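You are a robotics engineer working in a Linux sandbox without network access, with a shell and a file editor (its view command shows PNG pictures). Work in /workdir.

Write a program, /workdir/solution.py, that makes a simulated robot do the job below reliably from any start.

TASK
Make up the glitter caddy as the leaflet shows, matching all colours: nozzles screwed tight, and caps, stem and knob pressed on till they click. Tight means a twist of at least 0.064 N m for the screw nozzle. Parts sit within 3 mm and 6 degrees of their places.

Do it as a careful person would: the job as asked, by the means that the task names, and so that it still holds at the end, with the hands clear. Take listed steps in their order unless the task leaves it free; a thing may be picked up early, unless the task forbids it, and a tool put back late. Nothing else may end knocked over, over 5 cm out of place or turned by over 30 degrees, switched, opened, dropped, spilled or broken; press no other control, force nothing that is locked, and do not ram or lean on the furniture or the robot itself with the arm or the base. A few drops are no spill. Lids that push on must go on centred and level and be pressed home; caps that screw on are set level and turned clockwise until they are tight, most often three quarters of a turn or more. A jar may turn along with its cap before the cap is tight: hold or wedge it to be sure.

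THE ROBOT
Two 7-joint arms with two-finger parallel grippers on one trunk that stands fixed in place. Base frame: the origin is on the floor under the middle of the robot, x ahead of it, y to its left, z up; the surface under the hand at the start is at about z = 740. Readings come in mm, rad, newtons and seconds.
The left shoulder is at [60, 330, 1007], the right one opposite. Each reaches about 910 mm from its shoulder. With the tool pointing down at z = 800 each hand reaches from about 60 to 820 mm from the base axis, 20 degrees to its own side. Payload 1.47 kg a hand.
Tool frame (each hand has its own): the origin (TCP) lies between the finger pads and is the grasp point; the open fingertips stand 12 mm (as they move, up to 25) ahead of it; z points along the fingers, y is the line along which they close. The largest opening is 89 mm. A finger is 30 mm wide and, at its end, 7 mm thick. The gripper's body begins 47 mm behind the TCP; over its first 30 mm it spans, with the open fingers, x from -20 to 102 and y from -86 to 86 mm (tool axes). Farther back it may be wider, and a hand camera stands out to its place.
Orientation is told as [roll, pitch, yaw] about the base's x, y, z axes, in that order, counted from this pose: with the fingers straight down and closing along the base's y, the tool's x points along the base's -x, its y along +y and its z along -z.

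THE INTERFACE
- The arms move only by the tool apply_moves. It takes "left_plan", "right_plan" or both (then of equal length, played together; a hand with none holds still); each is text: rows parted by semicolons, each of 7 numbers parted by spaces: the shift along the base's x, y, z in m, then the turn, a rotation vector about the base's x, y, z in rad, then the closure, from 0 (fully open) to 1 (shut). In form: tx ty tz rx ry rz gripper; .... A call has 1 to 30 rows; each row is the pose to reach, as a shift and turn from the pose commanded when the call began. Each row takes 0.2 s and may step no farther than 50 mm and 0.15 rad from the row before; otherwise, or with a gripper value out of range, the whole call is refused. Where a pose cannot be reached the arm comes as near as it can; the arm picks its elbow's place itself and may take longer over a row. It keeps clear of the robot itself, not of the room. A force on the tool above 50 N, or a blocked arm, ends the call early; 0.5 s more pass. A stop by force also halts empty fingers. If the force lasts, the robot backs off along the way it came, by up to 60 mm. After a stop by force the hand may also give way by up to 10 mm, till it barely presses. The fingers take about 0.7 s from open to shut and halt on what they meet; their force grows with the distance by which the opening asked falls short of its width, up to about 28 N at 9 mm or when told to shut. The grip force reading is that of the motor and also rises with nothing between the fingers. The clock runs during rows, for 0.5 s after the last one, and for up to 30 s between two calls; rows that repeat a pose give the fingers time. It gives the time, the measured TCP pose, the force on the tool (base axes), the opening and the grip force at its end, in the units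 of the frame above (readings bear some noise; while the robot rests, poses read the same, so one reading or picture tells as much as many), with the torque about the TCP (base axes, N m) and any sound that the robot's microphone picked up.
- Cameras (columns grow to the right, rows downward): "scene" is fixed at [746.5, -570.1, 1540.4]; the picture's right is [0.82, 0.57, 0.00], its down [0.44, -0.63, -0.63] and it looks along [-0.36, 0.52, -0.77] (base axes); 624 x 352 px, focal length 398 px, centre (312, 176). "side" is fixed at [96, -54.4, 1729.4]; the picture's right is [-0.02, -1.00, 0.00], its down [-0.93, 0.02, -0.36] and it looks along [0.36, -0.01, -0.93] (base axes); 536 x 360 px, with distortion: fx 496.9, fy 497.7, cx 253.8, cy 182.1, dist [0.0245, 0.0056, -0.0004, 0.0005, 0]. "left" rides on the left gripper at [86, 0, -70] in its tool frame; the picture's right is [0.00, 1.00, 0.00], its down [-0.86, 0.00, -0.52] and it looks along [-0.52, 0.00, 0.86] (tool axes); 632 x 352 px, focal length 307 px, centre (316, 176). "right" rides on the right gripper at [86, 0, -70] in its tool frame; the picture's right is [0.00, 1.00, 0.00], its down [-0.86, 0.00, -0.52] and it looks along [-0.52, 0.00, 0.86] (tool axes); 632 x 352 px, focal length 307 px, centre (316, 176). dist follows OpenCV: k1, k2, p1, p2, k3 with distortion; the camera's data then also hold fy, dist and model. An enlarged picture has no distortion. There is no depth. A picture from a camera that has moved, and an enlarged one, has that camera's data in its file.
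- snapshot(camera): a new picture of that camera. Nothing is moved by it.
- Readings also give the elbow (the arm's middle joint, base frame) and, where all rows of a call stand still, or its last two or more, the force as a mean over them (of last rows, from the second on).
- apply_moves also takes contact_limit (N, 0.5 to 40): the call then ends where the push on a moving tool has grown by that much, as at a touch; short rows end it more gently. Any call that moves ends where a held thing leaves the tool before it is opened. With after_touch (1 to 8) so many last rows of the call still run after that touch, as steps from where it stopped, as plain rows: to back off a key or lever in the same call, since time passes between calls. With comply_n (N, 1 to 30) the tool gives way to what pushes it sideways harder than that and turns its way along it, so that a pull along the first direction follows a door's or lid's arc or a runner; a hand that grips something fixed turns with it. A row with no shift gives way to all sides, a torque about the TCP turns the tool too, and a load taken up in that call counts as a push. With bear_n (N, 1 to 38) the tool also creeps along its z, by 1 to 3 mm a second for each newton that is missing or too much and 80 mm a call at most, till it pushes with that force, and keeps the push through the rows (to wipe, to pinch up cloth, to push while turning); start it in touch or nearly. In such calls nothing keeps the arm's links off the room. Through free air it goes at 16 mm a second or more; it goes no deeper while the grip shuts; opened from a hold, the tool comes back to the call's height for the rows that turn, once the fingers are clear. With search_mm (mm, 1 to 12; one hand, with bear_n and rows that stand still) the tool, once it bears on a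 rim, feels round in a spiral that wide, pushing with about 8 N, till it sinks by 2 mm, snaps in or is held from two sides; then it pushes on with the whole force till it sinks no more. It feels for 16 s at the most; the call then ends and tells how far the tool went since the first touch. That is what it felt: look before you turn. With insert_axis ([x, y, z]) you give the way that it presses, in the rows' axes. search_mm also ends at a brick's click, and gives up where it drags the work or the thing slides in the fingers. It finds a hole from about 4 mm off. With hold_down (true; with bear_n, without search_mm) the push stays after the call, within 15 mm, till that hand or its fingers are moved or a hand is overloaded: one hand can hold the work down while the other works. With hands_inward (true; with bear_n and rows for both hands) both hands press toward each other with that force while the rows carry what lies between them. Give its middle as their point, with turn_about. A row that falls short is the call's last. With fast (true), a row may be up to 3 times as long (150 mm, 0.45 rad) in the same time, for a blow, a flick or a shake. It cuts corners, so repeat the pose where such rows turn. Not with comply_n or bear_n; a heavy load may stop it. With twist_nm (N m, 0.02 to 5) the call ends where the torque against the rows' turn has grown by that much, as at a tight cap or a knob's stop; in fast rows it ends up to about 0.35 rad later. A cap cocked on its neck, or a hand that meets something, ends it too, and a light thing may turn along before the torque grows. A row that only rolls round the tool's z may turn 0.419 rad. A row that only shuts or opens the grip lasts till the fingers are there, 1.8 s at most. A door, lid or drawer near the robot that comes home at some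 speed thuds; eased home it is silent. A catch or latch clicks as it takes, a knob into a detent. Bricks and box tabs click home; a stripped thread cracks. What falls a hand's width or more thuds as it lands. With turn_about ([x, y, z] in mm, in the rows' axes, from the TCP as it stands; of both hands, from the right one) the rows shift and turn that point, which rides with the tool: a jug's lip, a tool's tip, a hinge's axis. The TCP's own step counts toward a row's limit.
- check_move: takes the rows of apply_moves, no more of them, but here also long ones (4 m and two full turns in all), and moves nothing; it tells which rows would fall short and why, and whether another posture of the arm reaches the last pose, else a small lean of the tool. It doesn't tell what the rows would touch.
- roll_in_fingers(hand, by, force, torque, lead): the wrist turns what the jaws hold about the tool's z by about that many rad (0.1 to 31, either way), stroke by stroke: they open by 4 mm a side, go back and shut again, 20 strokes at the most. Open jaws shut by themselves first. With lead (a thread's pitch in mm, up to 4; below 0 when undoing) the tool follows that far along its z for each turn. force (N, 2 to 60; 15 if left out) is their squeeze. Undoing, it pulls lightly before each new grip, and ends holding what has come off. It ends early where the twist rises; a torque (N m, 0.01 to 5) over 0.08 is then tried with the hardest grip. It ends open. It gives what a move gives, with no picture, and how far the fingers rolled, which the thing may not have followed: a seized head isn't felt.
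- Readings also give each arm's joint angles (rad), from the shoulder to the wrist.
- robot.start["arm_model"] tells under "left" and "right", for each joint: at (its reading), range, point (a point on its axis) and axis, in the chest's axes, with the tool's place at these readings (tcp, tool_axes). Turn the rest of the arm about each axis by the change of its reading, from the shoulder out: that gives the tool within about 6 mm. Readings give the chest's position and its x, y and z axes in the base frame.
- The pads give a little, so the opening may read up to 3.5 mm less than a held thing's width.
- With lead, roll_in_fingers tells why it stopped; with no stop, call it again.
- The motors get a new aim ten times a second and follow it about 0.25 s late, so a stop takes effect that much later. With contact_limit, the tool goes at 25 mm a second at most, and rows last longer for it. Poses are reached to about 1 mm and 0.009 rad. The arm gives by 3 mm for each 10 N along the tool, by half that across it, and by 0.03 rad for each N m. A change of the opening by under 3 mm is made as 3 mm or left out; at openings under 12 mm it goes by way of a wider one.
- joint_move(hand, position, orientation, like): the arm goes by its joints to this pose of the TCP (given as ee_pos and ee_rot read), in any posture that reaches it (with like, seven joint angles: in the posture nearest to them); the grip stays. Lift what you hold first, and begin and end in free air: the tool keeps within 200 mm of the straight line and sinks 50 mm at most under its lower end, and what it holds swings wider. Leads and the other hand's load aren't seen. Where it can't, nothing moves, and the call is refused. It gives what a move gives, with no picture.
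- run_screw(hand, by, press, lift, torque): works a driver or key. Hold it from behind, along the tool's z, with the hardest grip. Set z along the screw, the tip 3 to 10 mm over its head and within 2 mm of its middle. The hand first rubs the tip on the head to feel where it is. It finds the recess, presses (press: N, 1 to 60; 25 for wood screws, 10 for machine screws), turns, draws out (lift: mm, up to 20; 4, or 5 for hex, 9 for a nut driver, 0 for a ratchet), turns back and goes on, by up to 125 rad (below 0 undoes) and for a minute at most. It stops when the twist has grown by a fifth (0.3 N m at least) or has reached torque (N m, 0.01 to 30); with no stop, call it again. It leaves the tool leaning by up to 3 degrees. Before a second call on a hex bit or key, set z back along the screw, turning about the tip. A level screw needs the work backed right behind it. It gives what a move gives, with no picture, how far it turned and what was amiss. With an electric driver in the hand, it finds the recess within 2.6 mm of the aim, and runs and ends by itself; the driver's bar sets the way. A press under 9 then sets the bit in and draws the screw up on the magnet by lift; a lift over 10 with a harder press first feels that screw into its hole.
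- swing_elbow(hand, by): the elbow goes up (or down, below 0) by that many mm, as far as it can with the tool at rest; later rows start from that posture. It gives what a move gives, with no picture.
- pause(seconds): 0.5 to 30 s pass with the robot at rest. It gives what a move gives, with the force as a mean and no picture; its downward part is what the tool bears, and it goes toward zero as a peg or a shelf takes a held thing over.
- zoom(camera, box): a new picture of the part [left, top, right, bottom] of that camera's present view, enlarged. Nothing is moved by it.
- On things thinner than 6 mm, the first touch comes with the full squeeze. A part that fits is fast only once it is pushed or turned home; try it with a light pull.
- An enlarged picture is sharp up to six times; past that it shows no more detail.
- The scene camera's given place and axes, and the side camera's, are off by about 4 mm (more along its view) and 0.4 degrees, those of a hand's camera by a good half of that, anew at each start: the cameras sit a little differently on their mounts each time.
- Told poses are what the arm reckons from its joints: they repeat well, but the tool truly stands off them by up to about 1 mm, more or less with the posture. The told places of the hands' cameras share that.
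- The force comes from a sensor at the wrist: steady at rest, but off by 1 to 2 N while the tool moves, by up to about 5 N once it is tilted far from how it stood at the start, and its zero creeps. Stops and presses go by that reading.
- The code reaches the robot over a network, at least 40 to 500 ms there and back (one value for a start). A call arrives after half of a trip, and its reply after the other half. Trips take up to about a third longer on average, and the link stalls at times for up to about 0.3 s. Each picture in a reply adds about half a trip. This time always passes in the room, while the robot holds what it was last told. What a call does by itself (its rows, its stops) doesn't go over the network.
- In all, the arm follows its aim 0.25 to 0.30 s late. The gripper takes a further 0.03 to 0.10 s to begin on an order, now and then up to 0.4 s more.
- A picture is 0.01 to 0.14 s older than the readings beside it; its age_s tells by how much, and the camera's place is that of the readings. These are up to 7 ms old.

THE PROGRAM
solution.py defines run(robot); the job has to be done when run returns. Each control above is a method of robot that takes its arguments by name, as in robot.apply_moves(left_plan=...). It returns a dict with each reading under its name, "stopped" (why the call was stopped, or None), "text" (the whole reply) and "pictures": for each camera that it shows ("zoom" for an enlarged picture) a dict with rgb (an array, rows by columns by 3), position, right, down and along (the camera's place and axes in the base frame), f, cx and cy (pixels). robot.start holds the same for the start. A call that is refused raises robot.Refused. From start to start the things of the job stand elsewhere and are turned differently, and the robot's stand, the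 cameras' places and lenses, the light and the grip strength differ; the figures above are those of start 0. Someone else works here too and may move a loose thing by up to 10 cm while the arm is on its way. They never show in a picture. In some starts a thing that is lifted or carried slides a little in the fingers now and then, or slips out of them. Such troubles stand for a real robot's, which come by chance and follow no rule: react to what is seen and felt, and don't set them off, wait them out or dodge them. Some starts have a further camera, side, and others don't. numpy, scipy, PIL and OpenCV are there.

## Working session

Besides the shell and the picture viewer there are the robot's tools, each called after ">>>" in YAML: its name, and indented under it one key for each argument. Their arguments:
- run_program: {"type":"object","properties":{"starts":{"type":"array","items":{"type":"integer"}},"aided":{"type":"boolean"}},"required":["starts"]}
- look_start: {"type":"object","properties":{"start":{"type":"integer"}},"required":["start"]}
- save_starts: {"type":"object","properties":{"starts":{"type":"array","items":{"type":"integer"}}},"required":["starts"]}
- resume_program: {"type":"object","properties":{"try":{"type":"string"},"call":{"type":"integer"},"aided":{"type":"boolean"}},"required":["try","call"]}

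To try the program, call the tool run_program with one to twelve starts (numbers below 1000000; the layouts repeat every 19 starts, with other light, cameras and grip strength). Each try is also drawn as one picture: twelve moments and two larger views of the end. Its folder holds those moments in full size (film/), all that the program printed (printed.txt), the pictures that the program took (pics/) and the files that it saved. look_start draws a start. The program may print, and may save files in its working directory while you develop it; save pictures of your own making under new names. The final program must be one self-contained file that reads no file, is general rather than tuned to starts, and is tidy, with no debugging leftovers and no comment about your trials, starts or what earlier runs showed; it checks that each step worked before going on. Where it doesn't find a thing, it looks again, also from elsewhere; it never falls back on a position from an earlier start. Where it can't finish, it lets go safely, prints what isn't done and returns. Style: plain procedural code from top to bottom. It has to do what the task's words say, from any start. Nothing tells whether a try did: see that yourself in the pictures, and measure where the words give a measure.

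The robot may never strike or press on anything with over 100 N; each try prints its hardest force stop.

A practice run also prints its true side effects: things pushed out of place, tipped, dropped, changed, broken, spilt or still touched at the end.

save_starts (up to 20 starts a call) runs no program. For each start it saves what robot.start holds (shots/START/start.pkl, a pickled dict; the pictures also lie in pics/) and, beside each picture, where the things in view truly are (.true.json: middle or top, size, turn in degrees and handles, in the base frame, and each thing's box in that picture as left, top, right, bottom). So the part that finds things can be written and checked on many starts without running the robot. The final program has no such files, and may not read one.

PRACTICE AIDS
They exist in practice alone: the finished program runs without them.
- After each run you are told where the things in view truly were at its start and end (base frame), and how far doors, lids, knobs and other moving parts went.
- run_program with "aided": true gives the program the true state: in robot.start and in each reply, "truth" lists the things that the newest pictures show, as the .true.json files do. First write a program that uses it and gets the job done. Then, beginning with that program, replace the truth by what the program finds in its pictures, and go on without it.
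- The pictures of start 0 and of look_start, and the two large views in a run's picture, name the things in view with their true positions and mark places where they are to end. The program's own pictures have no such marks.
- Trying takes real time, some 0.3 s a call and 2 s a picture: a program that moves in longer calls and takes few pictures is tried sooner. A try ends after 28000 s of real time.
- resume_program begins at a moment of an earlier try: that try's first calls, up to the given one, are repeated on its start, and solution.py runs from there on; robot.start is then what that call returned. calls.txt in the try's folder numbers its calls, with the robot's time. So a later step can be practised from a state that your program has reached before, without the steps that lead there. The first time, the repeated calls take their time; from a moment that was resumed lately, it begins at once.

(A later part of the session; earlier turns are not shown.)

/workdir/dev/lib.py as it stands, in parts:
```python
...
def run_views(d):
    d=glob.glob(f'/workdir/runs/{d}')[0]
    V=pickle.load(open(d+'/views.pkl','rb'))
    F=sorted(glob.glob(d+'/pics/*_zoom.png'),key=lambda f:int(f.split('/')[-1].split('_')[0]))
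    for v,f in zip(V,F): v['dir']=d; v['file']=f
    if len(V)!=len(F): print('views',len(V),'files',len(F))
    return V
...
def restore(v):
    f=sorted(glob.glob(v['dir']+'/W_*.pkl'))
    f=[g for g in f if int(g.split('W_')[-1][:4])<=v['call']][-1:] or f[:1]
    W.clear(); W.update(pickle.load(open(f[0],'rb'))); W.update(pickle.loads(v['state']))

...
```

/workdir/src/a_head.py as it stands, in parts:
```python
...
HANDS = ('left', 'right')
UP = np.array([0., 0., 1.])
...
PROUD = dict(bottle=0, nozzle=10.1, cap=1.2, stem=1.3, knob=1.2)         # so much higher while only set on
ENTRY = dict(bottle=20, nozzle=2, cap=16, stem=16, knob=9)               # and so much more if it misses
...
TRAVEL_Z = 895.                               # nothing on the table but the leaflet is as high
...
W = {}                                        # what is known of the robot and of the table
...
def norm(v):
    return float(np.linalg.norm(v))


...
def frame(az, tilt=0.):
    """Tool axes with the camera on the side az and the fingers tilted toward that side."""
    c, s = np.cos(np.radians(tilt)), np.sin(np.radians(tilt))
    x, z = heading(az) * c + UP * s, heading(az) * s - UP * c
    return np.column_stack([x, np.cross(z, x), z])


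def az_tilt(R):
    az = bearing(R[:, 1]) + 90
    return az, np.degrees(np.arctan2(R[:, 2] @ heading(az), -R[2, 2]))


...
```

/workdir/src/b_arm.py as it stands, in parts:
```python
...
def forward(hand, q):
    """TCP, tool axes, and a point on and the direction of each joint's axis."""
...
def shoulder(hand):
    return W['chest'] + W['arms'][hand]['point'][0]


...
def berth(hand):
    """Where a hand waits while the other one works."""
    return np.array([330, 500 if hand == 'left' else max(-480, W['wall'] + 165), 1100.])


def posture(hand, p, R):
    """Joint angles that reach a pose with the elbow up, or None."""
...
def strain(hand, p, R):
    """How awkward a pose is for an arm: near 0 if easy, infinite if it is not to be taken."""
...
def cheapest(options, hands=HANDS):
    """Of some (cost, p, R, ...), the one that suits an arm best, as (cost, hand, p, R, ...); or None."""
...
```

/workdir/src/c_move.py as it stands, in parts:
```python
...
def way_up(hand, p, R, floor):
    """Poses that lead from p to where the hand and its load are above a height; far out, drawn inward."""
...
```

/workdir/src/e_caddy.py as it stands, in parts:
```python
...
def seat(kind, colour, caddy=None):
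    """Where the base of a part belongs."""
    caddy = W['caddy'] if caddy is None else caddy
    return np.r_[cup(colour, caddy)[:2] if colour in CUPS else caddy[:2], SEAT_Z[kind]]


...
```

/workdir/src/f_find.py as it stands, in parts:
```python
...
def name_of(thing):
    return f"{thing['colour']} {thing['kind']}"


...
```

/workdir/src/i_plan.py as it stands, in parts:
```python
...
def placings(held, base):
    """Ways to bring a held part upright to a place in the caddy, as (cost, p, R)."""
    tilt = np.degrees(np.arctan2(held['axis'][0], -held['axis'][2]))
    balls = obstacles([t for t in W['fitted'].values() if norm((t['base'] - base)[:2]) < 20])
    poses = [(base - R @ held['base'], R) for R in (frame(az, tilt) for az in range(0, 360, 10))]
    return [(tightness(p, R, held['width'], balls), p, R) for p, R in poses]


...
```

```bash
cd /workdir && cat > dev/t26.py <<'EOF'
import re,sys,glob
for f in sys.argv[1:]:
    L=open(f).read().split('\n'); cur=[]; name=''
    prev=None
    for i,l in enumerate(L):
        if 'screw_tight ' in l and '!!' not in l: name=l.split()[-1]
        if 'bear_' in l:
            m=re.search(r'\[(.*?)\] F \[(.*?)\] Tz(\S+) w (\S+)',l); p=list(map(float,m[1].split())); F=list(map(float,m[2].split()))
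            if not cur:
                k=i-2; m0=re.search(r'Tz(\S+)',L[k]); z0=p[2]; idle=m0[1] if m0 else '?'
            cur.append('%d/%.0f'%(round(-100*float(m[3])),(F[0]**2+F[1]**2)**.5)); zl=p[2] if 'bear_=3' not in l else zl; w=m[4] if 'bear_=3' not in l else w
        if '= tighten' in l:
            print(f[-12:-10],name[:2],l.split()[3],l.split()[4],'idle',idle,'dz %.1f'%(zl-z0),w,' '.join(cur)); cur=[]
EOF
python dev/t26.py runs/031_start66/trace.txt runs/031_start68/trace.txt runs/031_start73/trace.txt
```

```text
66 gr tighten 0.11 idle 0.000 dz -3.0 18.8 4/6 3/9 5/7 5/8 9/8 8/7 9/6 6/6 2/7 4/7 4/7 10/6 11/8 9/7 8/7 10/8 -1/2
66 gr tighten 0.12 idle 0.000 dz -4.7 19.2 -3/3 -2/9 8/6 0/7 9/7 2/7 7/5 3/7 8/6 12/7 11/8 12/9 10/9 11/9 7/12 -2/3
66 gr tighten 0.25 idle 0.000 dz -5.7 19.2 -1/3 -2/8 -1/8 5/5 4/8 3/7 0/5 -4/8 9/8 14/8 15/7 15/8 14/8 14/8 14/10 18/10 25/11 -1/3
66 ye tighten 0.19 idle 0.020 dz -3.5 20.4 -3/6 0/3 0/4 1/4 2/4 2/5 1/6 2/6 2/7 11/6 4/6 9/5 -3/6 6/6 8/4 8/3 -1/5 7/5 7/4 3/6 14/6 18/6 -6/6
66 re tighten 0.22 idle 0.000 dz -3.7 20.0 -2/4 -1/2 0/2 -1/6 0/5 -3/7 9/5 10/6 15/4 8/8 14/7 16/7 15/7 14/7 14/8 12/8 21/8 -2/2
66 wh tighten 0.22 idle -0.010 dz -3.8 20.8 2/6 1/2 2/2 1/3 2/3 -5/7 6/4 0/5 13/5 14/5 5/7 16/4 14/4 4/7 13/6 22/7 -1/6
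66 pu tighten 0.18 idle 0.001 dz -1.0 19.2 -2/3 3/6 4/5 5/8 4/8 5/8 8/8 8/7 8/7 18/6 -1/1
66 bl tighten 0.06 idle -0.020 dz -6.6 19.2 1/6 -2/6 2/6 0/6 1/7 -1/8 3/8 7/7 3/7 5/7 7/6 6/5 -1/6 -2/7 5/6 5/5 4/4 -1/6 3/6 2/5 -2/6 4/4 1/3
66 bl tighten 0.09 idle -0.010 dz -7.7 19.2 3/6 4/4 2/6 1/6 0/7 -1/8 0/8 -2/9 5/8 3/6 -2/8 -3/7 -5/7 -6/7 1/6 -3/7 5/6 -6/7 6/6 -2/8 4/7 5/6 6/6 10/6 2/6
66 bl tighten 0.10 idle -0.010 dz -7.6 19.2 2/5 4/6 0/5 2/6 0/7 0/8 -1/9 11/8 1/9 8/8 1/6 -7/8 -4/7 -8/8 -6/7 -8/7 -10/8 -1/7 7/7 8/5 8/6 10/5 9/5 -1/5
66 bl tighten 0.12 idle -0.009 dz -7.0 19.2 2/5 2/6 3/5 1/6 0/7 -2/8 -1/9 -2/10 -3/10 12/9 5/8 -4/9 6/8 -4/9 -5/10 -4/8 -5/10 -5/8 -6/7 -2/6 8/6 9/5 9/5 5/5 1/7
68 gr tighten 0.11 idle 0.000 dz -2.6 19.6 5/5 0/7 -2/6 -2/6 -2/8 -2/7 6/6 6/6 11/6 10/5 7/5 6/6 6/5 6/6 5/7 7/5 5/4 0/0
68 gr tighten 0.13 idle -0.000 dz -5.3 18.9 1/2 -2/4 -2/5 0/7 0/8 -2/8 -2/7 10/6 11/6 13/5 9/6 8/5 2/7 2/7 13/6 9/7 14/7 12/7 10/7 -1/2
68 gr tighten 0.15 idle -0.000 dz -6.4 18.9 -1/2 0/3 -3/3 -11/6 -10/8 -6/8 -2/9 10/7 10/7 8/7 12/7 9/8 9/7 8/7 4/5 1/7 8/7 13/7 15/7 0/3
68 ye tighten 0.12 idle -0.010 dz -4.5 20.0 0/3 -1/4 0/4 2/4 3/4 4/5 6/5 6/6 13/6 10/6 11/6 11/7 10/5 2/7 8/6 -1/5 8/5 1/6 10/5 10/4 10/4 8/4 0/3
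68 ye tighten 0.19 idle -0.010 dz -5.0 19.1 1/3 2/2 3/3 4/4 2/4 2/5 2/6 5/6 1/7 7/6 5/5 2/6 8/5 1/7 10/5 2/7 8/6 -2/7 20/6 2/5
68 re tighten 0.18 idle -0.020 dz -2.6 20.5 -3/4 4/2 4/2 6/4 4/4 2/6 3/5 5/4 5/6 8/7 11/5 13/6 15/5 14/6 18/6 3/5
68 wh tighten 0.17 idle -0.020 dz -6.3 20.5 6/4 1/1 3/2 9/5 11/6 10/6 11/7 10/7 11/7 8/9 13/7 18/8 15/7 15/8 11/7 14/8 -1/7 10/6 10/5 1/7 12/6 12/5 5/5
68 wh tighten 0.14 idle -0.019 dz -6.3 19.6 4/4 1/1 0/2 2/3 0/4 -1/5 0/6 -2/6 0/8 14/8 15/7 13/8 13/7 11/6 11/7 9/7 8/7 6/6 6/5 8/5 3/4
68 wh tighten 0.15 idle -0.010 dz -5.3 19.6 2/5 1/1 0/1 3/1 3/3 2/4 2/4 3/6 11/7 16/6 17/7 17/6 15/6 14/7 14/6 10/7 8/5 5/5 6/5 3/6
68 pu tighten 0.09 idle -0.020 dz -7.8 19.1 -4/5 3/5 8/6 8/6 -5/6 0/6 0/7 -2/8 6/7 6/7 4/6 8/5 2/7 9/7 11/5 5/6 11/6 7/5 8/4 2/6 4/4 2/6 6/5 4/2
68 pu tighten 0.08 idle -0.020 dz -6.4 19.1 4/2 3/4 3/4 3/4 2/6 2/6 2/6 3/6 2/9 10/8 7/7 3/5 0/7 1/7 1/6 -1/6 -2/7 1/7 8/6 9/7 6/5 4/5 6/5 3/2
68 pu tighten 0.11 idle -0.020 dz -7.9 19.1 1/2 0/3 1/3 3/4 4/6 5/6 5/8 5/8 7/8 5/9 6/9 11/8 13/8 11/7 4/8 3/8 5/6 1/7 1/6 1/5 1/5 -1/5 3/3 3/3
68 pu tighten 0.14 idle -0.020 dz -7.3 19.1 -2/6 3/4 8/4 10/6 5/7 10/8 13/9 8/9 7/10 16/9 6/8 2/8 -4/8 2/7 -1/8 5/8 8/6 2/8 8/7 8/6 9/6 13/5 12/5 3/6
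68 bl tighten 0.08 idle -0.030 dz -2.1 18.9 3/2 4/5 2/5 1/5 0/6 -2/7 1/6 8/5 2/6 5/5 8/5 8/5 10/5 10/5 7/6 8/5 8/6 10/7 1/3
68 bl tighten 0.08 idle -0.029 dz -2.7 19.1 1/3 2/6 3/5 3/6 5/7 4/6 8/4 4/5 8/6 8/6 7/6 8/5 10/4 9/6 11/6 8/5 8/6 10/6 2/3
68 bl tighten 0.14 idle -0.031 dz -4.4 18.9 1/2 4/4 4/6 3/7 4/7 11/4 3/7 7/6 0/6 2/6 6/8 6/6 5/5 1/7 5/6 5/5 4/7 8/7 11/7 16/7 0/5
73 gr tighten 0.08 idle -0.000 dz -4.5 19.1 -1/5 3/7 2/7 3/7 8/8 5/8 7/7 4/8 2/6 -1/7 2/7 3/7 -1/7 6/6 6/6 7/6 8/6 0/1
73 gr tighten 0.16 idle -0.010 dz -7.8 19.1 -1/4 -4/5 -2/5 -5/7 -6/7 -9/8 3/7 0/7 8/7 8/7 9/7 9/7 6/7 1/6 3/8 7/7 5/5 0/7 7/5 4/8 16/7 -1/3
73 ye tighten 0.12 idle 0.020 dz -4.2 19.1 0/4 -1/8 -4/6 3/7 3/8 3/7 4/5 4/7 8/6 7/7 9/8 6/8 5/7 2/6 4/7 5/8 -1/1
73 ye tighten 0.17 idle 0.020 dz -4.7 18.8 -4/3 -2/7 -1/8 -2/8 0/9 -4/8 1/10 -3/8 -3/11 3/9 8/9 10/8 7/9 9/8 4/8 15/8 13/8 9/7 9/8 4/8 -3/2
73 re tighten 0.23 idle 0.000 dz -4.9 21.1 -3/6 2/2 2/3 0/2 -2/5 -4/6 -3/6 -7/8 6/6 10/4 0/8 13/6 1/9 15/7 16/7 14/8 14/7 24/10 -2/6
73 wh tighten 0.14 idle -0.020 dz -5.5 20.1 4/6 3/4 4/5 8/7 4/7 6/7 4/7 6/7 10/8 13/7 14/7 16/8 11/8 9/7 10/6 10/7 10/5 7/6 10/6 12/5 8/4 3/4
73 wh tighten 0.17 idle -0.010 dz -7.0 20.1 1/4 -2/2 -1/3 -6/6 -6/7 -5/8 -2/8 18/8 18/8 14/8 5/6 9/6 0/8 11/6 -4/8 7/7 6/6 6/4 -7/8 2/5 -9/7 0/6 6/6
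73 pu tighten 0.12 idle 0.010 dz -7.2 19.1 -4/3 -3/6 -4/6 -4/6 8/6 8/5 12/5 6/6 -3/7 12/5 9/5 4/6 4/6 4/5 3/5 5/4 2/6 9/5 5/6 10/5 10/6 1/4
73 pu tighten 0.14 idle 0.001 dz -8.4 19.1 -1/3 -2/5 1/6 -1/8 -3/7 1/6 1/3 -4/6 9/5 -4/6 11/6 2/7 8/6 9/5 5/7 8/4 5/6 9/6 8/7 14/7 13/7 10/6 3/6
73 pu tighten 0.10 idle -0.010 dz -7.5 18.8 0/2 5/4 3/5 6/7 5/6 6/8 7/8 5/9 7/8 5/6 1/8 1/6 -3/8 -2/6 2/7 8/7 7/6 2/7 10/7 8/7 6/7 10/6 4/7 8/6 1/6
73 pu tighten 0.10 idle 0.010 dz -7.4 18.8 -2/3 10/5 5/6 4/7 4/7 6/9 4/9 4/9 4/10 5/11 9/9 8/8 5/7 0/8 4/7 1/8 2/8 8/7 5/7 0/9 8/7 2/9 4/7 2/7 7/7 8/7 4/7
73 bl tighten 0.10 idle 0.030 dz -6.5 19.1 -5/4 -5/3 -1/4 -2/5 -6/4 -6/5 8/6 3/4 -3/4 -3/4 -10/4 -10/5 -6/4 -2/3 -4/4 1/4 6/3 -3/4 7/3 2/5 1/5 6/5 6/4 -2/4
73 bl tighten 0.20 idle 0.020 dz -6.3 18.8 1/4 1/3 -1/4 -1/4 -2/5 -3/5 -4/6 5/5 1/5 0/4 -8/5 -9/5 -1/4 -7/5 -4/5 -5/4 -8/5 -9/5 -12/4 -10/6 -2/4 -5/5 4/5 7/5 8/5 -1/2 3/5 9/3 6/5 8/5 6/6 5/6 5/6 10/5 17/6 20/9 0/2
```

```bash
cd /workdir && for s in 64 65 69 70 73 74 75; do grep -E "fell short|was refused" -B1 runs/031_start$s/trace.txt | grep -v "^--" | sed "s/^/$s /" | cut -c1-170; done | head -90
```

```text
64  2579.1 #1439     held [303.3 -27.9 778.3] [('cap', [304.0, -28.0, 779.0], 58.0, 90)]
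64  2581.5 #1442   !! set_on joint_move was refused: it found no way there; nothing moved
64  2627.9 #1470     held [500.1  11.7 778.3] [('cap', [500.0, 12.0, 778.0], 32.0, 90)]
64  2630.4 #1473   !! set_on joint_move was refused: it found no way there; nothing moved
64  2671.3 #1500     held [497.9  14.1 778. ] [('cap', [498.0, 15.0, 778.0], 30.0, 90)]
64  2673.8 #1503   !! set_on joint_move was refused: it found no way there; nothing moved
65  1801.2 #1056     held [ 632.6 -256.2  774.2] [('nozzle', [632.0, -256.0, 774.0], 143.0, 90)]
65  1807.2 #1059   !! set_on the arm fell short
69  1752.7 #1007     held [ 496.6 -234.   780.6] [('nozzle', [496.0, -234.0, 781.0], 22.0, 90)]
69  1761.2 #1010   !! set_on the arm fell short
69  2385.7 #1347     held [313.6 -65.5 778.4] [('cap', [314.0, -65.0, 778.0], 20.0, 90)]
69  2389.2 #1351   !! set_on joint_move was refused: it found no way there; nothing moved
69  2666.5 #1526     held [499.9 266.4 778.8] []
69  2674.5 #1529   !! set_on the arm fell short
70   313.3 #189   pick_up left <white bottle [ 562.7 -175.   777.5] az0 el90> [ 562.7 -175.   799. ] R(0,0,0)
70   318.0 #192    !! pick_up the arm fell short
70   342.1 #207   pick_up left <white bottle [ 562.  -174.9  777.5] az0 el90> [ 562.  -174.9  799. ] R(270,0,0)
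70   348.1 #210    !! pick_up the arm fell short
70   373.1 #225   pick_up left <white bottle [ 562.7 -175.2  777.5] az0 el90> [ 562.7 -175.2  799. ] R(-45,0,0)
70   378.2 #228    !! pick_up the arm fell short
70   403.9 #243   pick_up left <white bottle [ 562.5 -175.   777.5] az0 el90> [ 562.5 -175.   799. ] R(75,0,0)
70   409.2 #246    !! pick_up the arm fell short
70   434.8 #261   pick_up left <white bottle [ 562.1 -175.1  777.5] az0 el90> [ 562.1 -175.1  799. ] R(195,0,0)
70   442.2 #264    !! pick_up the arm fell short
70   466.1 #279   pick_up left <white bottle [ 562.7 -175.1  777.5] az0 el90> [ 562.7 -175.1  799. ] R(30,0,0)
70   471.4 #282    !! pick_up the arm fell short
70   495.3 #297   pick_up left <white bottle [ 562.5 -175.1  777.5] az0 el90> [ 562.5 -175.1  799. ] R(240,0,0)
70   501.9 #300    !! pick_up the arm fell short
70  1588.1 #890      held [498.3  -6.6 780.7] [('nozzle', [498.0, -7.0, 781.0], 76.0, 90)]
70  1590.3 #892    !! set_on joint_move was refused: it found no way there; nothing moved
70  1629.5 #919      held [575.2  -7.6 781.2] [('nozzle', [575.0, -8.0, 781.0], 31.0, 90)]
70  1630.9 #921    !! set_on joint_move was refused: it found no way there; nothing moved
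70  1663.8 #945      held [600.8  -8.  780.9] [('nozzle', [601.0, -8.0, 781.0], 30.0, 90)]
70  1665.9 #947    !! set_on joint_move was refused: it found no way there; nothing moved
70  1703.9 #974      held [575.   -7.6 781. ] [('nozzle', [575.0, -7.0, 781.0], 29.0, 90)]
70  1706.1 #976    !! set_on joint_move was refused: it found no way there; nothing moved
70  1739.0 #998      held [575.4  17.6 780.5] [('nozzle', [575.0, 17.0, 780.0], 33.0, 90)]
70  1740.4 #1000   !! set_on joint_move was refused: it found no way there; nothing moved
70  1773.3 #1023     held [601.2  17.  781.1] [('nozzle', [601.0, 17.0, 781.0], 31.0, 90)]
70  1774.9 #1025   !! set_on joint_move was refused: it found no way there; nothing moved
73  2099.6 #1137     held [ 504.4 -148.3  780.9] [('nozzle', [504.0, -149.0, 781.0], 177.0, 90)]
73  2101.4 #1139   !! set_on joint_move was refused: it found no way there; nothing moved
73  2388.5 #1283      . r bear_=13.00 [414.6  91.1 830.7] F [-4.6 -0.6 14.1] Tz-0.078 w 19.1  
73  2388.5 #1284    !! tighten apply_moves was refused: row 1 steps farther than a row can; nothing moved
74   328.0 #170      held [ 582.4 -258.4  796.6] [('bottle', [582.0, -258.0, 797.0], 155.0, 0)]
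74   333.5 #173    !! set_on the arm fell short
74   374.0 #199      held [474.1  41.8 802.6] [('bottle', [474.0, 43.0, 803.0], -146.0, 0)]
74   380.1 #202    !! set_on the arm fell short
74  2851.4 #1385     held [522.5 350.9 778.4] [('cap', [522.0, 351.0, 778.0], 52.0, 90)]
74  2853.5 #1387   !! set_on joint_move was refused: it found no way there; nothing moved
75  2951.4 #1240     held [ 335.9 -170.8  781. ] [('nozzle', [335.0, -171.0, 781.0], -125.0, 90)]
75  2955.2 #1244   !! set_on joint_move was refused: it found no way there; nothing moved
```

```bash
cd /workdir/dev && cat >> lib.py <<'EOF'
def fake_now(v):
    p,R=v['tool']; e=Rotation.from_matrix(R*[-1,1,-1]).as_euler('xyz'); h=v['hand']; o=HANDS[h=='left']
    W['now']={h+'_ee_pos':p,h+'_ee_rot':e,o+'_ee_pos':berth(o),o+'_ee_rot':[0,0,0],h+'_width':v['opening']}
    W['held']={h:v['held'],o:None}; W['parked']={h:False,o:True}; W['opening']={h:0 if v['held'] else v['opening'],o:30}
EOF
cat > t27.py <<'EOF'
from lib import *
import re
def info(h,p,R,tag):
    q=posture(h,p,R)
    if q is None: print('    ',tag,'none'); return
    pts=forward(h,q)[2]; print('    ',tag,p.round(),'az %.0f tilt %.0f'%az_tilt(R),'q',q,'reach %.0f'%norm(pts[5]-shoulder(h)),'wrist',pts[5].round(),'strain %.2f'%strain(h,p,R))
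for s in (64,65,69,70,73,74,75):
    V=run_views(f'031_start{s}'); L=open(V[0]['dir']+'/trace.txt').read().split('\n'); seen=0
    for i,l in enumerate(L):
        if '!! set_on' in l and ('fell short' in l or 'refused' in l):
            c=int(L[i-1].split('#')[1].split()[0]); v=[v for v in V if v['call']==c][0]; restore(v); fake_now(v); h=v['hand']; held=v['held']
            base=seat(held['kind'],held['colour'])+PROUD[held['kind']]*UP; plan=cheapest(placings(held,base),[h]); p,R=plan[2:]
            print(s,c,h,name_of(held),l.split('set_on')[1][:25],'cost %.2f'%plan[0],'wall',W['wall'],'board',W['board'][0].round())
            info(h,*v['tool'],'from'); info(h,p,R,'to  '); top=way_up(h,p+UP*(ENTRY[held['kind']]+16),R,TRAVEL_Z+10)[-1]; info(h,*top,'top ')
V=run_views('031_start70'); v=[v for v in V if v['call']<=189][-1]; restore(v); fake_now(v); print(W['chest'],shoulder('left'),W['arms']['left']['range'].T, W['caddy'])
for z in (799,860,900): info('left',np.array([562.7,-175,z]),frame(0),'pick')
EOF
python t27.py
```

```text
64 1439 right blue cap  joint_move was refused:  cost 0.29 wall -543.0 board [604. 146. 742.]
     from [312. -33. 797.] az 149 tilt 60 q [ 0.39  0.5   0.04  2.11  0.8   1.37 -2.7 ] reach 426 wrist [ 448. -154.  980.] strain 0.72
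     to   [400. 147. 846.] az -80 tilt -30 q [0.78 0.38 0.1  2.03 0.78 0.52 1.61] reach 447 wrist [ 347.    9. 1058.] strain 0.14
     top  [400. 147. 934.] az -80 tilt -30 q [0.82 0.23 0.03 1.98 0.65 0.7  1.79] reach 458 wrist [ 351.   -2. 1139.] strain 0.00
64 1470 right blue cap  joint_move was refused:  cost 0.36 wall -543.0 board [604. 146. 742.]
     from [505.   4. 798.] az 121 tilt 60 q [ 0.22  0.76  0.1   1.69  1.    1.28 -2.42] reach 520 wrist [ 557. -181.  971.] strain 0.21
     to   [400. 146. 845.] az -80 tilt -30 q [0.78 0.38 0.1  2.03 0.78 0.52 1.61] reach 447 wrist [ 347.    9. 1057.] strain 0.13
     top  [400. 146. 934.] az -80 tilt -30 q [0.82 0.23 0.03 1.98 0.64 0.7  1.79] reach 458 wrist [ 351.   -2. 1139.] strain 0.00
64 1500 right blue cap  joint_move was refused:  cost 0.34 wall -543.0 board [604. 146. 742.]
     from [503.   5. 798.] az 119 tilt 60 q [ 0.22  0.74  0.1   1.73  1.03  1.25 -2.42] reach 512 wrist [ 549. -181.  971.] strain 0.22
     to   [400. 146. 846.] az -80 tilt -30 q [0.78 0.38 0.1  2.03 0.77 0.52 1.62] reach 447 wrist [ 347.    9. 1059.] strain 0.13
     top  [400. 146. 934.] az -80 tilt -30 q [0.82 0.23 0.03 1.98 0.64 0.7  1.79] reach 458 wrist [ 351.   -2. 1140.] strain 0.00
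65 1056 right purple nozzle  the arm fell short cost 0.11 wall -631.0 board [666.  42. 742.]
     from [ 632. -259.  793.] az 80 tilt 52 q [-0.24  0.67  0.1   1.81  1.07  1.02 -2.32] reach 496 wrist [ 549. -410.  986.] strain 0.10
     to   [526. -24. 839.] az 10 tilt -38 q [0.48 1.12 0.02 0.7  0.19 1.95 0.33] reach 642 wrist [ 624.  -32. 1078.] strain 0.03
     top  [509. -35. 933.] az 10 tilt -38 q [0.47 0.95 0.02 0.74 0.2  2.08 0.36] reach 639 wrist [ 608.  -44. 1172.] strain 0.02
69 1007 right purple nozzle  the arm fell short cost 0.22 wall -691.0 board [616. -62. 742.]
     from [ 496. -233.  801.] az -67 tilt 47 q [ 0.59  0.35 -0.04  2.23 -1.    1.01  2.48] reach 397 wrist [ 398. -123. 1013.] strain 0.29
     to   [419.  46. 838.] az 180 tilt -43 q [ 0.98  0.24 -0.03  2.28 -1.38  0.6  -1.  ] reach 384 wrist [ 281.  -18. 1046.] strain 0.09
     top  [419.  46. 943.] az 180 tilt -43 q [ 0.96  0.    0.01  2.28 -1.07  0.7  -1.36] reach 385 wrist [ 263.  -29. 1135.] strain 0.00
69 1347 right yellow cap  joint_move was refused:  cost 0.02 wall -691.0 board [616. -62. 742.]
     from [316. -72. 799.] az 110 tilt 54 q [ 0.33  0.15  0.01  2.61  1.3   1.   -2.69] reach 295 wrist [ 338. -233.  999.] strain 0.76
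     to   [427. -52. 842.] az 130 tilt -36 q [ 0.92  0.26 -0.02  2.16 -0.74  1.01 -0.87] reach 414 wrist [ 315.   -9. 1071.] strain 0.00
     top  [427. -52. 934.] az 130 tilt -36 q [ 0.92  0.1   0.    2.09 -0.66  1.2  -1.02] reach 432 wrist [ 305.   -8. 1157.] strain 0.00
69 1526 left white cap  the arm fell short cost 0.11 wall -691.0 board [616. -62. 742.]
     from [500. 273. 799.] az -90 tilt 54 q [-0.3   0.43  0.05  2.18  1.02  1.14 -2.57] reach 410 wrist [457. 435. 996.] strain 0.45
     to   [508.   8. 843.] az -20 tilt -36 q [0.56 1.05 0.01 0.81 0.12 1.9  0.22] reach 635 wrist [ 594.   -5. 1086.] strain 0.03
     top  [492.  20. 934.] az -20 tilt -36 q [0.55 0.88 0.01 0.84 0.13 2.03 0.23] reach 633 wrist [ 578.    7. 1177.] strain 0.00
70 890 right purple nozzle  joint_move was refused:  cost 0.96 wall -541.0 board [712. 144. 742.]
     from [501.  -7. 800.] az 166 tilt 52 q [ 0.37  1.13  0.06  0.9   0.47  1.85 -2.53] reach 629 wrist [ 641.  -88. 1001.] strain 0.38
     to   [554. 183. 839.] az -50 tilt -38 q [0.56 1.14 0.1  0.76 0.59 1.35 1.32] reach 639 wrist [ 586.   30. 1044.] strain 0.17
     top  [526. 154. 933.] az -50 tilt -38 q [0.55 0.81 0.07 1.07 0.62 1.38 1.31] reach 613 wrist [ 558.    2. 1139.] strain 0.01
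70 919 right purple nozzle  joint_move was refused:  cost 0.87 wall -541.0 board [712. 144. 742.]
     from [577. -10. 800.] az 120 tilt 52 q [ 0.2   0.88  0.1   1.4   0.83  1.29 -2.25] reach 570 wrist [ 610. -183.  990.] strain 0.04
     to   [554. 183. 840.] az -50 tilt -38 q [0.57 1.14 0.1  0.76 0.58 1.35 1.32] reach 639 wrist [ 585.   31. 1046.] strain 0.17
     top  [526. 155. 933.] az -50 tilt -38 q [0.55 0.81 0.07 1.07 0.62 1.38 1.32] reach 613 wrist [ 557.    3. 1140.] strain 0.01
70 945 right purple nozzle  joint_move was refused:  cost 1.05 wall -541.0 board [712. 144. 742.]
     from [602. -10. 800.] az 120 tilt 52 q [ 0.18  0.97  0.11  1.25  0.8   1.34 -2.2 ] reach 592 wrist [ 633. -185.  988.] strain 0.02
     to   [554. 183. 839.] az -50 tilt -38 q [0.56 1.14 0.1  0.76 0.58 1.35 1.32] reach 638 wrist [ 585.   31. 1045.] strain 0.17
     top  [526. 154. 933.] az -50 tilt -38 q [0.55 0.81 0.07 1.07 0.62 1.38 1.31] reach 613 wrist [ 558.    2. 1140.] strain 0.01
70 974 right purple nozzle  joint_move was refused:  cost 0.86 wall -541.0 board [712. 144. 742.]
     from [577. -11. 800.] az 116 tilt 52 q [ 0.19  0.84  0.1   1.48  0.88  1.22 -2.25] reach 557 wrist [ 597. -185.  990.] strain 0.05
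     to   [554. 183. 840.] az -50 tilt -38 q [0.56 1.14 0.1  0.76 0.58 1.35 1.32] reach 639 wrist [ 586.   31. 1046.] strain 0.17
     top  [526. 154. 933.] az -50 tilt -38 q [0.55 0.81 0.07 1.07 0.62 1.38 1.31] reach 613 wrist [ 558.    2. 1140.] strain 0.01
70 998 right purple nozzle  joint_move was refused:  cost 1.01 wall -541.0 board [712. 144. 742.]
     from [577.  15. 800.] az 123 tilt 52 q [ 0.23  0.93  0.11  1.32  0.81  1.31 -2.23] reach 582 wrist [ 616. -157.  989.] strain 0.03
     to   [554. 183. 839.] az -50 tilt -38 q [0.56 1.14 0.1  0.76 0.59 1.35 1.32] reach 638 wrist [ 586.   30. 1045.] strain 0.17
     top  [526. 154. 933.] az -50 tilt -38 q [0.55 0.81 0.07 1.07 0.62 1.38 1.31] reach 613 wrist [ 558.    2. 1140.] strain 0.01
70 1023 right purple nozzle  joint_move was refused:  cost 0.94 wall -541.0 board [712. 144. 742.]
     from [603.  14. 800.] az 121 tilt 52 q [ 0.22  1.    0.11  1.2   0.81  1.33 -2.17] reach 598 wrist [ 634. -163.  986.] strain 0.01
     to   [554. 183. 839.] az -50 tilt -38 q [0.56 1.14 0.1  0.76 0.58 1.35 1.32] reach 638 wrist [ 585.   31. 1046.] strain 0.17
     top  [526. 154. 933.] az -50 tilt -38 q [0.55 0.81 0.07 1.07 0.62 1.38 1.31] reach 613 wrist [ 557.    2. 1140.] strain 0.01
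73 1137 right blue nozzle  joint_move was refused:  cost 0.55 wall -603.0 board [612.  54. 742.]
     from [ 504. -151.  800.] az 88 tilt 52 q [ 0.01  0.38  0.05  2.24  1.26  0.95 -2.5 ] reach 394 wrist [ 454. -307.  999.] strain 0.34
     to   [402.  85. 839.] az -80 tilt -38 q [0.7  0.28 0.05 2.19 1.15 0.58 1.18] reach 407 wrist [ 355.  -54. 1052.] strain 0.04
     top  [402.  85. 933.] az -80 tilt -38 q [0.72 0.09 0.   2.18 0.92 0.72 1.46] reach 412 wrist [ 353.  -70. 1134.] strain 0.00
74 170 right white bottle  the arm fell short cost 0.51 wall -593.0 board [752.  72. 742.]
     from [ 582. -259.  818.] az -60 tilt 0 q [ 0.14  0.38 -0.    2.   -0.    0.75  1.18] reach 453 wrist [ 505. -269. 1065.] strain 0.00
     to   [603. 131. 812.] az -60 tilt 0 q [ 0.7   1.12 -0.    0.76 -0.    1.27  1.75] reach 638 wrist [ 545.   82. 1059.] strain 0.42
     top  [550.  85. 966.] az -60 tilt 0 q [ 0.7   0.63 -0.    1.16 -0.    1.35  1.75] reach 603 wrist [ 491.   37. 1213.] strain 0.18
74 199 right white bottle  the arm fell short cost 0.57 wall -593.0 board [752.  72. 742.]
     from [474.  42. 824.] az 60 tilt -0 q [ 0.73  0.46  0.    1.86  0.01  0.83 -0.32] reach 486 wrist [ 419.   -9. 1071.] strain 0.00
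     to   [604. 131. 811.] az 30 tilt -0 q [ 0.7   1.12 -0.    0.75 -0.    1.27  0.18] reach 639 wrist [ 546.   82. 1058.] strain 0.42
     top  [550.  86. 966.] az 30 tilt -0 q [ 0.7   0.63 -0.    1.16 -0.    1.35  0.18] reach 603 wrist [ 492.   36. 1212.] strain 0.18
74 1385 left yellow cap  joint_move was refused:  cost 0.15 wall -593.0 board [752.  72. 742.]
     from [517. 355. 800.] az -39 tilt 54 q [-0.31  0.22  0.01  2.51  1.83  0.77 -2.64] reach 324 wrist [369. 427. 999.] strain 1.39
     to   [675.  82. 843.] az 100 tilt -36 q [0.15 0.65 0.12 1.62 0.77 0.76 1.44] reach 533 wrist [ 577.  204. 1048.] strain 0.00
     top  [675.  82. 934.] az 100 tilt -36 q [0.18 0.52 0.06 1.56 0.71 0.91 1.57] reach 543 wrist [ 575.  212. 1133.] strain 0.00
75 1240 right purple nozzle  joint_move was refused:  cost 0.17 wall -681.0 board [708. -16. 742.]
     from [ 338. -172.  801.] az 147 tilt 47 q [ 0.16  0.29  0.01  2.3   0.54  1.27 -2.76] reach 380 wrist [ 434. -267. 1021.] strain 0.90
     to   [495.  71. 838.] az 170 tilt -43 q [ 0.99  0.44 -0.1   1.99 -1.15  0.67 -1.13] reach 457 wrist [ 341.   28. 1041.] strain 0.14
     top  [495.  71. 943.] az 170 tilt -43 q [ 0.96  0.25 -0.04  1.96 -0.98  0.81 -1.38] reach 462 wrist [ 327.   25. 1134.] strain 0.12
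[   0.     0.1 1007. ] [  60.   330.1 1007. ] [[-3.05 -2.02 -3.05 -0.05 -3.05 -1.66 -3.05]
 [ 3.05  2.06  3.05  3.16  3.05  3.11  3.05]] [539.49 140.16 329.92]
     pick [ 563. -175.  799.] az 0 tilt 0 q [ 0.79  1.13 -0.    0.77  0.    1.24  0.79] reach 638 wrist [ 509. -121. 1046.] strain 0.62
     pick [ 563. -175.  860.] az 0 tilt 0 q [ 0.79  1.11 -0.    0.63  0.    1.4   0.79] reach 644 wrist [ 509. -121. 1107.] strain 0.65
     pick [ 563. -175.  900.] az 0 tilt 0 q [ 0.79  1.19 -0.    0.38  0.    1.57  0.79] reach 649 wrist [ 507. -119. 1146.] strain 0.67
```

```bash
cd /workdir && for s in 65 71 72 73; do n=$(grep -n "left the tool" runs/031_start$s/trace.txt | head -1 | cut -d: -f1); sed -n "$((n-7)),$((n+32))p" runs/031_start$s/trace.txt | grep -v "caddy \[" | sed "s/^/$s /" | cut -c1-200; echo; done
```

```text
65   267.9 #166   pick_up right <white bottle [ 388.5 -210.8  777.5] az0 el90> [ 388.5 -210.8  799. ] R(-60,0,0)
65   272.1 #170    = still_there True 
65   278.0 #173      . r conta=3.00 [ 388.4 -211.2  799.3] F [-0.5 -0.2  0.3] Tz-0.010 w 36.0  
65   279.0 #174      . r  [ 388.5 -211.2  799.5] F [-0.8  0.   0.5] Tz-0.011 w 25.3  
65   280.2 #175   set_on right
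65   280.2 #176      held [ 387.7 -211.1  802.5] [('bottle', [388.0, -211.0, 803.0], 15.0, 0)]
65   282.0 #177      . r  [450.6  -7.4 848. ] F [-0.3 -0.1  0.4] Tz-0.010 w 0.0 STOP stopped in row 7 (right hand): the held thing left the tool; the commanded pose is now the 
65   282.0 #177    !! set_on stopped in row 7 (right hand): the held thing left the tool; the commanded pose is now the measured one
65   282.0 #177   free_hands
65   283.2 #178   survey
65   283.2 #178    check_caddy right
65   317.4 #204     things <blue bottle [636.6 150.5 760.7] az0 el17> <pink knob [ 274.6 -273.9  750. ] az0 el90> <purple bottle [546.9 322.3 777.5] az0 el90> <white bottle [445.4 -84.5 766.7] az150 e
65   334.7 #211   = inspect <white bottle [428.9 -78.4 777.5] az0 el90> [('bottle', [429.0, -79.0, 778.0], 17.0, 0)]
65   334.7 #211   check_caddy right
65   339.1 #213   pick_up right <white bottle [428.9 -78.4 777.5] az0 el90> [428.9 -78.4 799. ] R(120,0,0)
65   344.0 #217    = still_there True 
65   349.9 #220      . r conta=3.00 [429.  -78.5 798.4] F [ 0.1 -0.2  0.5] Tz-0.010 w 36.0  
65   350.9 #221      . r  [428.9 -78.4 799. ] F [-0.2 -0.2  0.2] Tz-0.010 w 24.8  
65   352.0 #222   set_on right
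65   352.0 #223      held [428.4 -78.8 801.9] [('bottle', [429.0, -79.0, 802.0], 17.0, 0)]
65   356.1 #227      held [449.7  -9.3 826.3] [('bottle', [450.0, -9.0, 826.0], 17.0, 1)]
65   362.8 #230      . r conta=3.00 [449.3  -7.7 811. ] F [-0.4 -0.1  0.5] Tz-0.010 w 24.8 STOP stopped in row 21 (right hand): the force on the tool changed by as much as was asked; the 
65   363.8 #231     . r  [449.2  -7.7 810.9] F [-0.5  0.   0.5] Tz-0.009 w 36.0  
65   365.2 #232  fit bottle purple
65   377.4 #241   = inspect <purple bottle [547.1 322.3 777.5] az0 el90> [('bottle', [547.0, 322.0, 777.0], -48.0, 0)]
65   377.4 #241   check_caddy left
65   384.2 #245   pick_up left <purple bottle [547.1 322.3 777.5] az0 el90> [547.1 322.3 799. ] R(-60,0,0)
65   388.4 #249    = still_there True 
65   393.2 #251      . l conta=3.00 [547.2 322.5 798.7] F [-0.2  0.   0.5] Tz0.000 w 36.0  
65   394.2 #252      . l  [547.2 322.5 798.8] F [0.1 0.  0.9] Tz-0.010 w 24.8  
65   395.4 #253   set_on left
65   395.4 #254      held [546.9 322.6 802.7] [('bottle', [547.0, 322.0, 803.0], -48.0, 0)]
65   401.6 #258      held [500.6 -26.5 826.6] [('bottle', [501.0, -27.0, 827.0], -48.0, 0)]
65   408.5 #261      . l conta=3.00 [501.4 -26.  810.8] F [ 0.3 -0.3  0.6] Tz-0.010 w 24.8 STOP stopped in row 21 (left hand): the force on the tool changed by as much as was asked; the  
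65   409.5 #262     . l  [501.4 -25.9 810.7] F [-0.1  0.2  0.5] Tz-0.010 w 36.0  
65   410.9 #263  fit bottle blue

71   361.1 #182   pick_up right <red bottle [504.   99.5 758.6] az-60 el0> [515.6  79.2 774.1] R(120,55,0)
71   372.4 #188    = still_there True 
71   378.4 #191      . r conta=3.00 [516.1  78.7 773.6] F [ 0.4  0.6 -0.5] Tz0.011 w 36.0  
71   379.9 #192      . r  [516.1  78.6 773.7] F [ 0.5  0.7 -0.5] Tz0.011 w 25.1  
71   381.3 #193   set_on right
71   381.3 #194      held [503.4  99.8 784. ] [('bottle', [504.0, 100.0, 784.0], 31.0, 90)]
71   383.3 #195      . r  [515.3  78.4 931.9] F [ 0.2  0.8 -0.3] Tz-0.005 w 0.0 STOP stopped in row 3 (right hand): the held thing left the tool; the commanded pose is now the 
71   383.3 #195    !! set_on stopped in row 3 (right hand): the held thing left the tool; the commanded pose is now the measured one
71   383.3 #195   free_hands
71   384.8 #196   survey
71   384.8 #196    check_caddy right
71   425.2 #223     things <blue bottle [ 490.8 -233.5  758.6] az60 el0> <purple bottle [ 265.7 -230.3  758.6] az60 el0> <white bottle [ 368.8 -289.7  777.5] az0 el90> <red bottle [477.1 214.7 777.5] 
71   450.1 #232   = inspect <red bottle [477.8 214.6 777.5] az0 el90> [('bottle', [477.0, 215.0, 777.0], -73.0, 0)]
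71   450.1 #232   check_caddy left
71   457.1 #236   pick_up left <red bottle [477.8 214.6 777.5] az0 el90> [477.8 214.6 799. ] R(30,0,0)
71   464.1 #241    = still_there True 
71   471.1 #244      . l conta=3.00 [477.6 214.4 798.9] F [ 0.2 -0.7 -0.5] Tz-0.010 w 36.0  
71   472.4 #245      . l  [477.7 214.4 799.1] F [ 0.4 -0.7 -0.2] Tz-0.010 w 24.8  
71   473.9 #246   set_on left
71   473.9 #247      held [477.9 214.7 803.3] [('bottle', [478.0, 214.0, 803.0], -73.0, 0)]
71   481.2 #251      held [490.1 -79.7 826.2] [('bottle', [490.0, -80.0, 826.0], -73.0, 1)]
71   489.1 #254      . l conta=3.00 [490.9 -78.5 811.5] F [ 0.  -0.9  0.2] Tz-0.010 w 24.8 STOP stopped in row 21 (left hand): the force on the tool changed by as much as was asked; the  
71   490.4 #255     . l  [490.9 -78.5 811.4] F [ 0.  -0.7 -0.3] Tz-0.010 w 36.0  
71   492.0 #256  fit bottle white
71   506.9 #265   = inspect <white bottle [ 370.6 -289.8  777.5] az0 el90> [('bottle', [371.0, -289.0, 777.0], -84.0, 0)]
71   506.9 #265   check_caddy right
71   515.0 #269   pick_up right <white bottle [ 370.6 -289.8  777.5] az0 el90> [ 370.6 -289.8  799. ] R(90,0,0)
71   520.9 #273    = still_there True 
71   528.0 #276      . r conta=3.00 [ 370.6 -289.9  799.1] F [ 0.3  0.3 -0.3] Tz0.000 w 36.0  
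71   529.2 #277      . r  [ 370.6 -289.9  799.2] F [ 0.3  0.3 -0.1] Tz-0.010 w 25.1  
71   530.6 #278   set_on right
71   530.6 #279      held [ 369.8 -289.9  802.8] [('bottle', [371.0, -289.0, 803.0], -84.0, 0)]
71   537.9 #283      held [488.4 -22.1 825.7] [('bottle', [489.0, -21.0, 826.0], -84.0, 0)]
71   546.0 #286      . r conta=3.00 [488.9 -24.1 811.1] F [ 0.1 -0.1 -0.4] Tz-0.000 w 25.1 STOP stopped in row 22 (right hand): the force on the tool changed by as much as was asked; the 
71   547.2 #287     . r  [488.9 -24.1 811. ] F [ 0.1  0.  -0.6] Tz-0.000 w 36.0  
71   548.9 #288  fit bottle purple

72   973.6 #487   pick_up right <yellow nozzle [ 550.5 -107.8  755.8] az-91 el0> [ 550.4 -110.9  774.8] R(89,52,0)
72   985.2 #493    = still_there True 
72   991.6 #496      . r conta=3.00 [ 550.4 -110.2  775. ] F [1.  0.7 0.3] Tz-0.019 w 30.4  
72   993.0 #497      . r  [ 550.5 -110.2  775. ] F [1.  0.9 0.7] Tz-0.021 w 19.4  
72   994.6 #498   set_on right
72   994.6 #499      held [ 550.  -108.3  781. ] [('nozzle', [550.0, -108.0, 781.0], -2.0, 90)]
72   999.8 #501      . joint_move stopped (right hand): the held thing left the tool; the commanded pose is now the measured one thud
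72   999.8 #501    !! set_on stopped (right hand): the held thing left the tool; the commanded pose is now the measured one
72   999.8 #501   free_hands
72  1001.4 #502   survey
72  1001.4 #502    check_caddy right
72  1049.8 #530     things <blue nozzle [ 486.4 -137.5  755.8] az45 el0> <red nozzle [457.1 445.  749.8] az-75 el0> <white nozzle [306.7 320.1 755.8] az-120 el0> <purple nozzle [ 462.3 -261.3  755.5] 
72  1063.4 #536   = inspect <yellow nozzle [269.4 174.4 755.5] az0 el90> [('cap', [271.0, 174.0, 747.0], -21.0, 90)]
72  1063.4 #536   check_caddy right
72  1073.0 #541   pick_up right <yellow nozzle [269.4 174.4 755.5] az0 el90> [269.4 174.4 766.6] R(180,0,0)
72  1079.6 #545    = still_there True 
72  1086.5 #548      . r conta=3.00 [269.4 174.3 767. ] F [0.4 0.4 0.2] Tz-0.020 w 30.0  
72  1088.3 #549      . r  [269.5 174.2 767. ] F [0.4 0.4 0.3] Tz-0.020 w 14.1  
72  1089.7 #550      . r  [269.5 174.2 767.1] F [0.4 0.4 0.3] Tz-0.020 w 25.1  
72  1091.2 #551    !! pick_up the fingers missed the yellow nozzle
72  1091.2 #551   free_hands
72  1109.8 #562   = inspect None 
72  1109.8 #562   survey
72  1109.8 #562    check_caddy left
72  1155.7 #590     things <pink knob [439.5 -42.3 756. ] az0 el90> <purple nozzle [299.7 -38.1 755.8] az-60 el0> <yellow nozzle [522.2 -66.8 753.6] az-135 el-25> <white nozzle [306.8 321.  755.8] az-
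72  1167.3 #595   = inspect <yellow nozzle [521.3 -68.9 753.6] az-138 el-25> [('nozzle', [521.0, -68.0, 754.0], -43.0, 116)]
72  1167.3 #595   pick_up left <yellow nozzle [521.3 -68.9 753.6] az-138 el-25> [523.6 -66.9 776.5] R(42,24,-0)
72  1179.2 #600    = still_there True 
72  1185.5 #603      . l conta=3.00 [523.  -67.3 776.6] F [-0.4 -1.4  0.1] Tz-0.011 w 30.0  
72  1187.1 #604      . l  [522.9 -67.1 776.4] F [-0.2 -1.2  0.3] Tz-0.012 w 18.6  
72  1188.6 #605   put_down left
72  1197.6 #607      . l conta=2 [560.6 -28.  775.4] F [-0.5 -1.3  0.6] Tz-0.012 w 18.6 STOP stopped in row 12 (left hand): the force on the tool changed by as much as was asked; the  
72  1199.0 #608      . l  [560.5 -28.  775.4] F [-0.5 -1.2  0.2] Tz-0.022 w 29.3  
72  1213.1 #617   = inspect <yellow nozzle [550.4 -33.1 756.5] az-149 el3> [('nozzle', [551.0, -34.0, 756.0], -59.0, 90)]
72  1213.1 #617   check_caddy left

73   709.6 #403   pick_up left <yellow nozzle [ 504.4 -172.7  755.8] az62 el0> [ 505.9 -170.   774.8] R(242,52,-0)
73   719.0 #408    = still_there True 
73   724.1 #411      . l conta=3.00 [ 505.8 -169.7  774.6] F [ 2.1 -0.6 -1.4] Tz-0.003 w 30.4  
73   725.3 #412      . l  [ 505.8 -169.6  774.4] F [ 1.8 -0.5 -1.5] Tz-0.005 w 19.1  
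73   726.6 #413   set_on left
73   726.6 #414      held [ 504.2 -172.6  781.1] [('nozzle', [505.0, -172.0, 781.0], -27.0, 90)]
73   730.7 #417      . l  [ 505.8 -169.7  974.2] F [ 1.8 -0.7 -0.6] Tz0.004 w 0.0 STOP stopped in row 1 (left hand): the held thing left the tool; the commanded pose is now the  thud
73   730.7 #417    !! set_on stopped in row 1 (left hand): the held thing left the tool; the commanded pose is now the measured one
73   730.7 #417   free_hands
73   732.0 #418   survey
73   732.0 #418    check_caddy left
73   769.2 #445     things <pink knob [ 378.9 -104.3  756. ] az0 el90> <yellow nozzle [ 494.5 -224.8  755.8] az-75 el0> <blue nozzle [ 392.1 -220.1  755.8] az-150 el0> <purple nozzle [224.8 138.7 749.
73   783.0 #453   = inspect <yellow nozzle [ 493.9 -224.3  755.8] az-78 el0> [('nozzle', [493.0, -224.0, 756.0], -168.0, 89)]
73   783.0 #453   check_caddy right
73   787.7 #457   pick_up right <yellow nozzle [ 493.9 -224.3  755.8] az-78 el0> [ 494.5 -227.3  774.8] R(102,52,0)
73   794.2 #462    = still_there True 
73   799.3 #465      . r conta=3.00 [ 494.  -227.6  775.2] F [ 1.  -0.2 -0.3] Tz0.064 w 30.0  
73   800.5 #466      . r  [ 494.2 -227.6  774.8] F [ 1.  -0.5  0.4] Tz0.057 w 19.1  
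73   801.8 #467   set_on right
73   801.8 #468      held [ 493.5 -224.2  781.4] [('nozzle', [493.0, -223.0, 781.0], -169.0, 89)]
73   809.2 #472      held [446.1  23.4 853.6] [('nozzle', [446.0, 23.0, 853.0], 56.0, 1)]
73   814.2 #475      . r conta=3.00 [465.7  23.6 840.2] F [ 0.6 -0.7  0.6] Tz0.010 w 19.1 STOP stopped in row 8 (right hand): the force on the tool changed by as much as was asked; the  
73   815.3 #476     . r  [465.7  23.6 840.2] F [ 0.6 -0.9  0.2] Tz0.005 w 30.4  
73   816.8 #477   screw_tight yellow
73   816.8 #477    check_caddy right
73   835.7 #487      . r conta=3.00 [446.3  24.1 837.7] F [ 0.8 -0.4  0.2] Tz0.020 w 30.4  
73   839.2 #490      . r  [445.2  24.5 838.2] F [ 0.5 -0.4  0.3] Tz0.020 w 19.1  
73   843.0 #491       . r twist=0.10 [445.3  23.8 836.9] F [ 1.  -0.1  5.3] Tz0.020 w 19.1  
73   847.7 #492    = stroke 4.90 
73   851.8 #493       . r twist=0.10 [446.3  24.4 837. ] F [1.4 1.3 5.2] Tz0.021 w 19.1  
73   856.5 #494    = stroke 4.90 
73   860.3 #495       . r twist=0.10 [446.2  23.9 837.1] F [ 0.2 -0.4  7.7] Tz0.021 w 18.8  
73   865.0 #496    = stroke 4.90 
73   868.3 #497       . r twist=0.10 [446.4  24.  837. ] F [ 0.1 -0.6  7.4] Tz0.000 w 19.1  
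73   873.1 #498    = stroke 4.90 
73   876.8 #499       . r twist=0.10 [446.6  24.  837.1] F [0.6 0.  7.8] Tz0.010 w 19.1  
```

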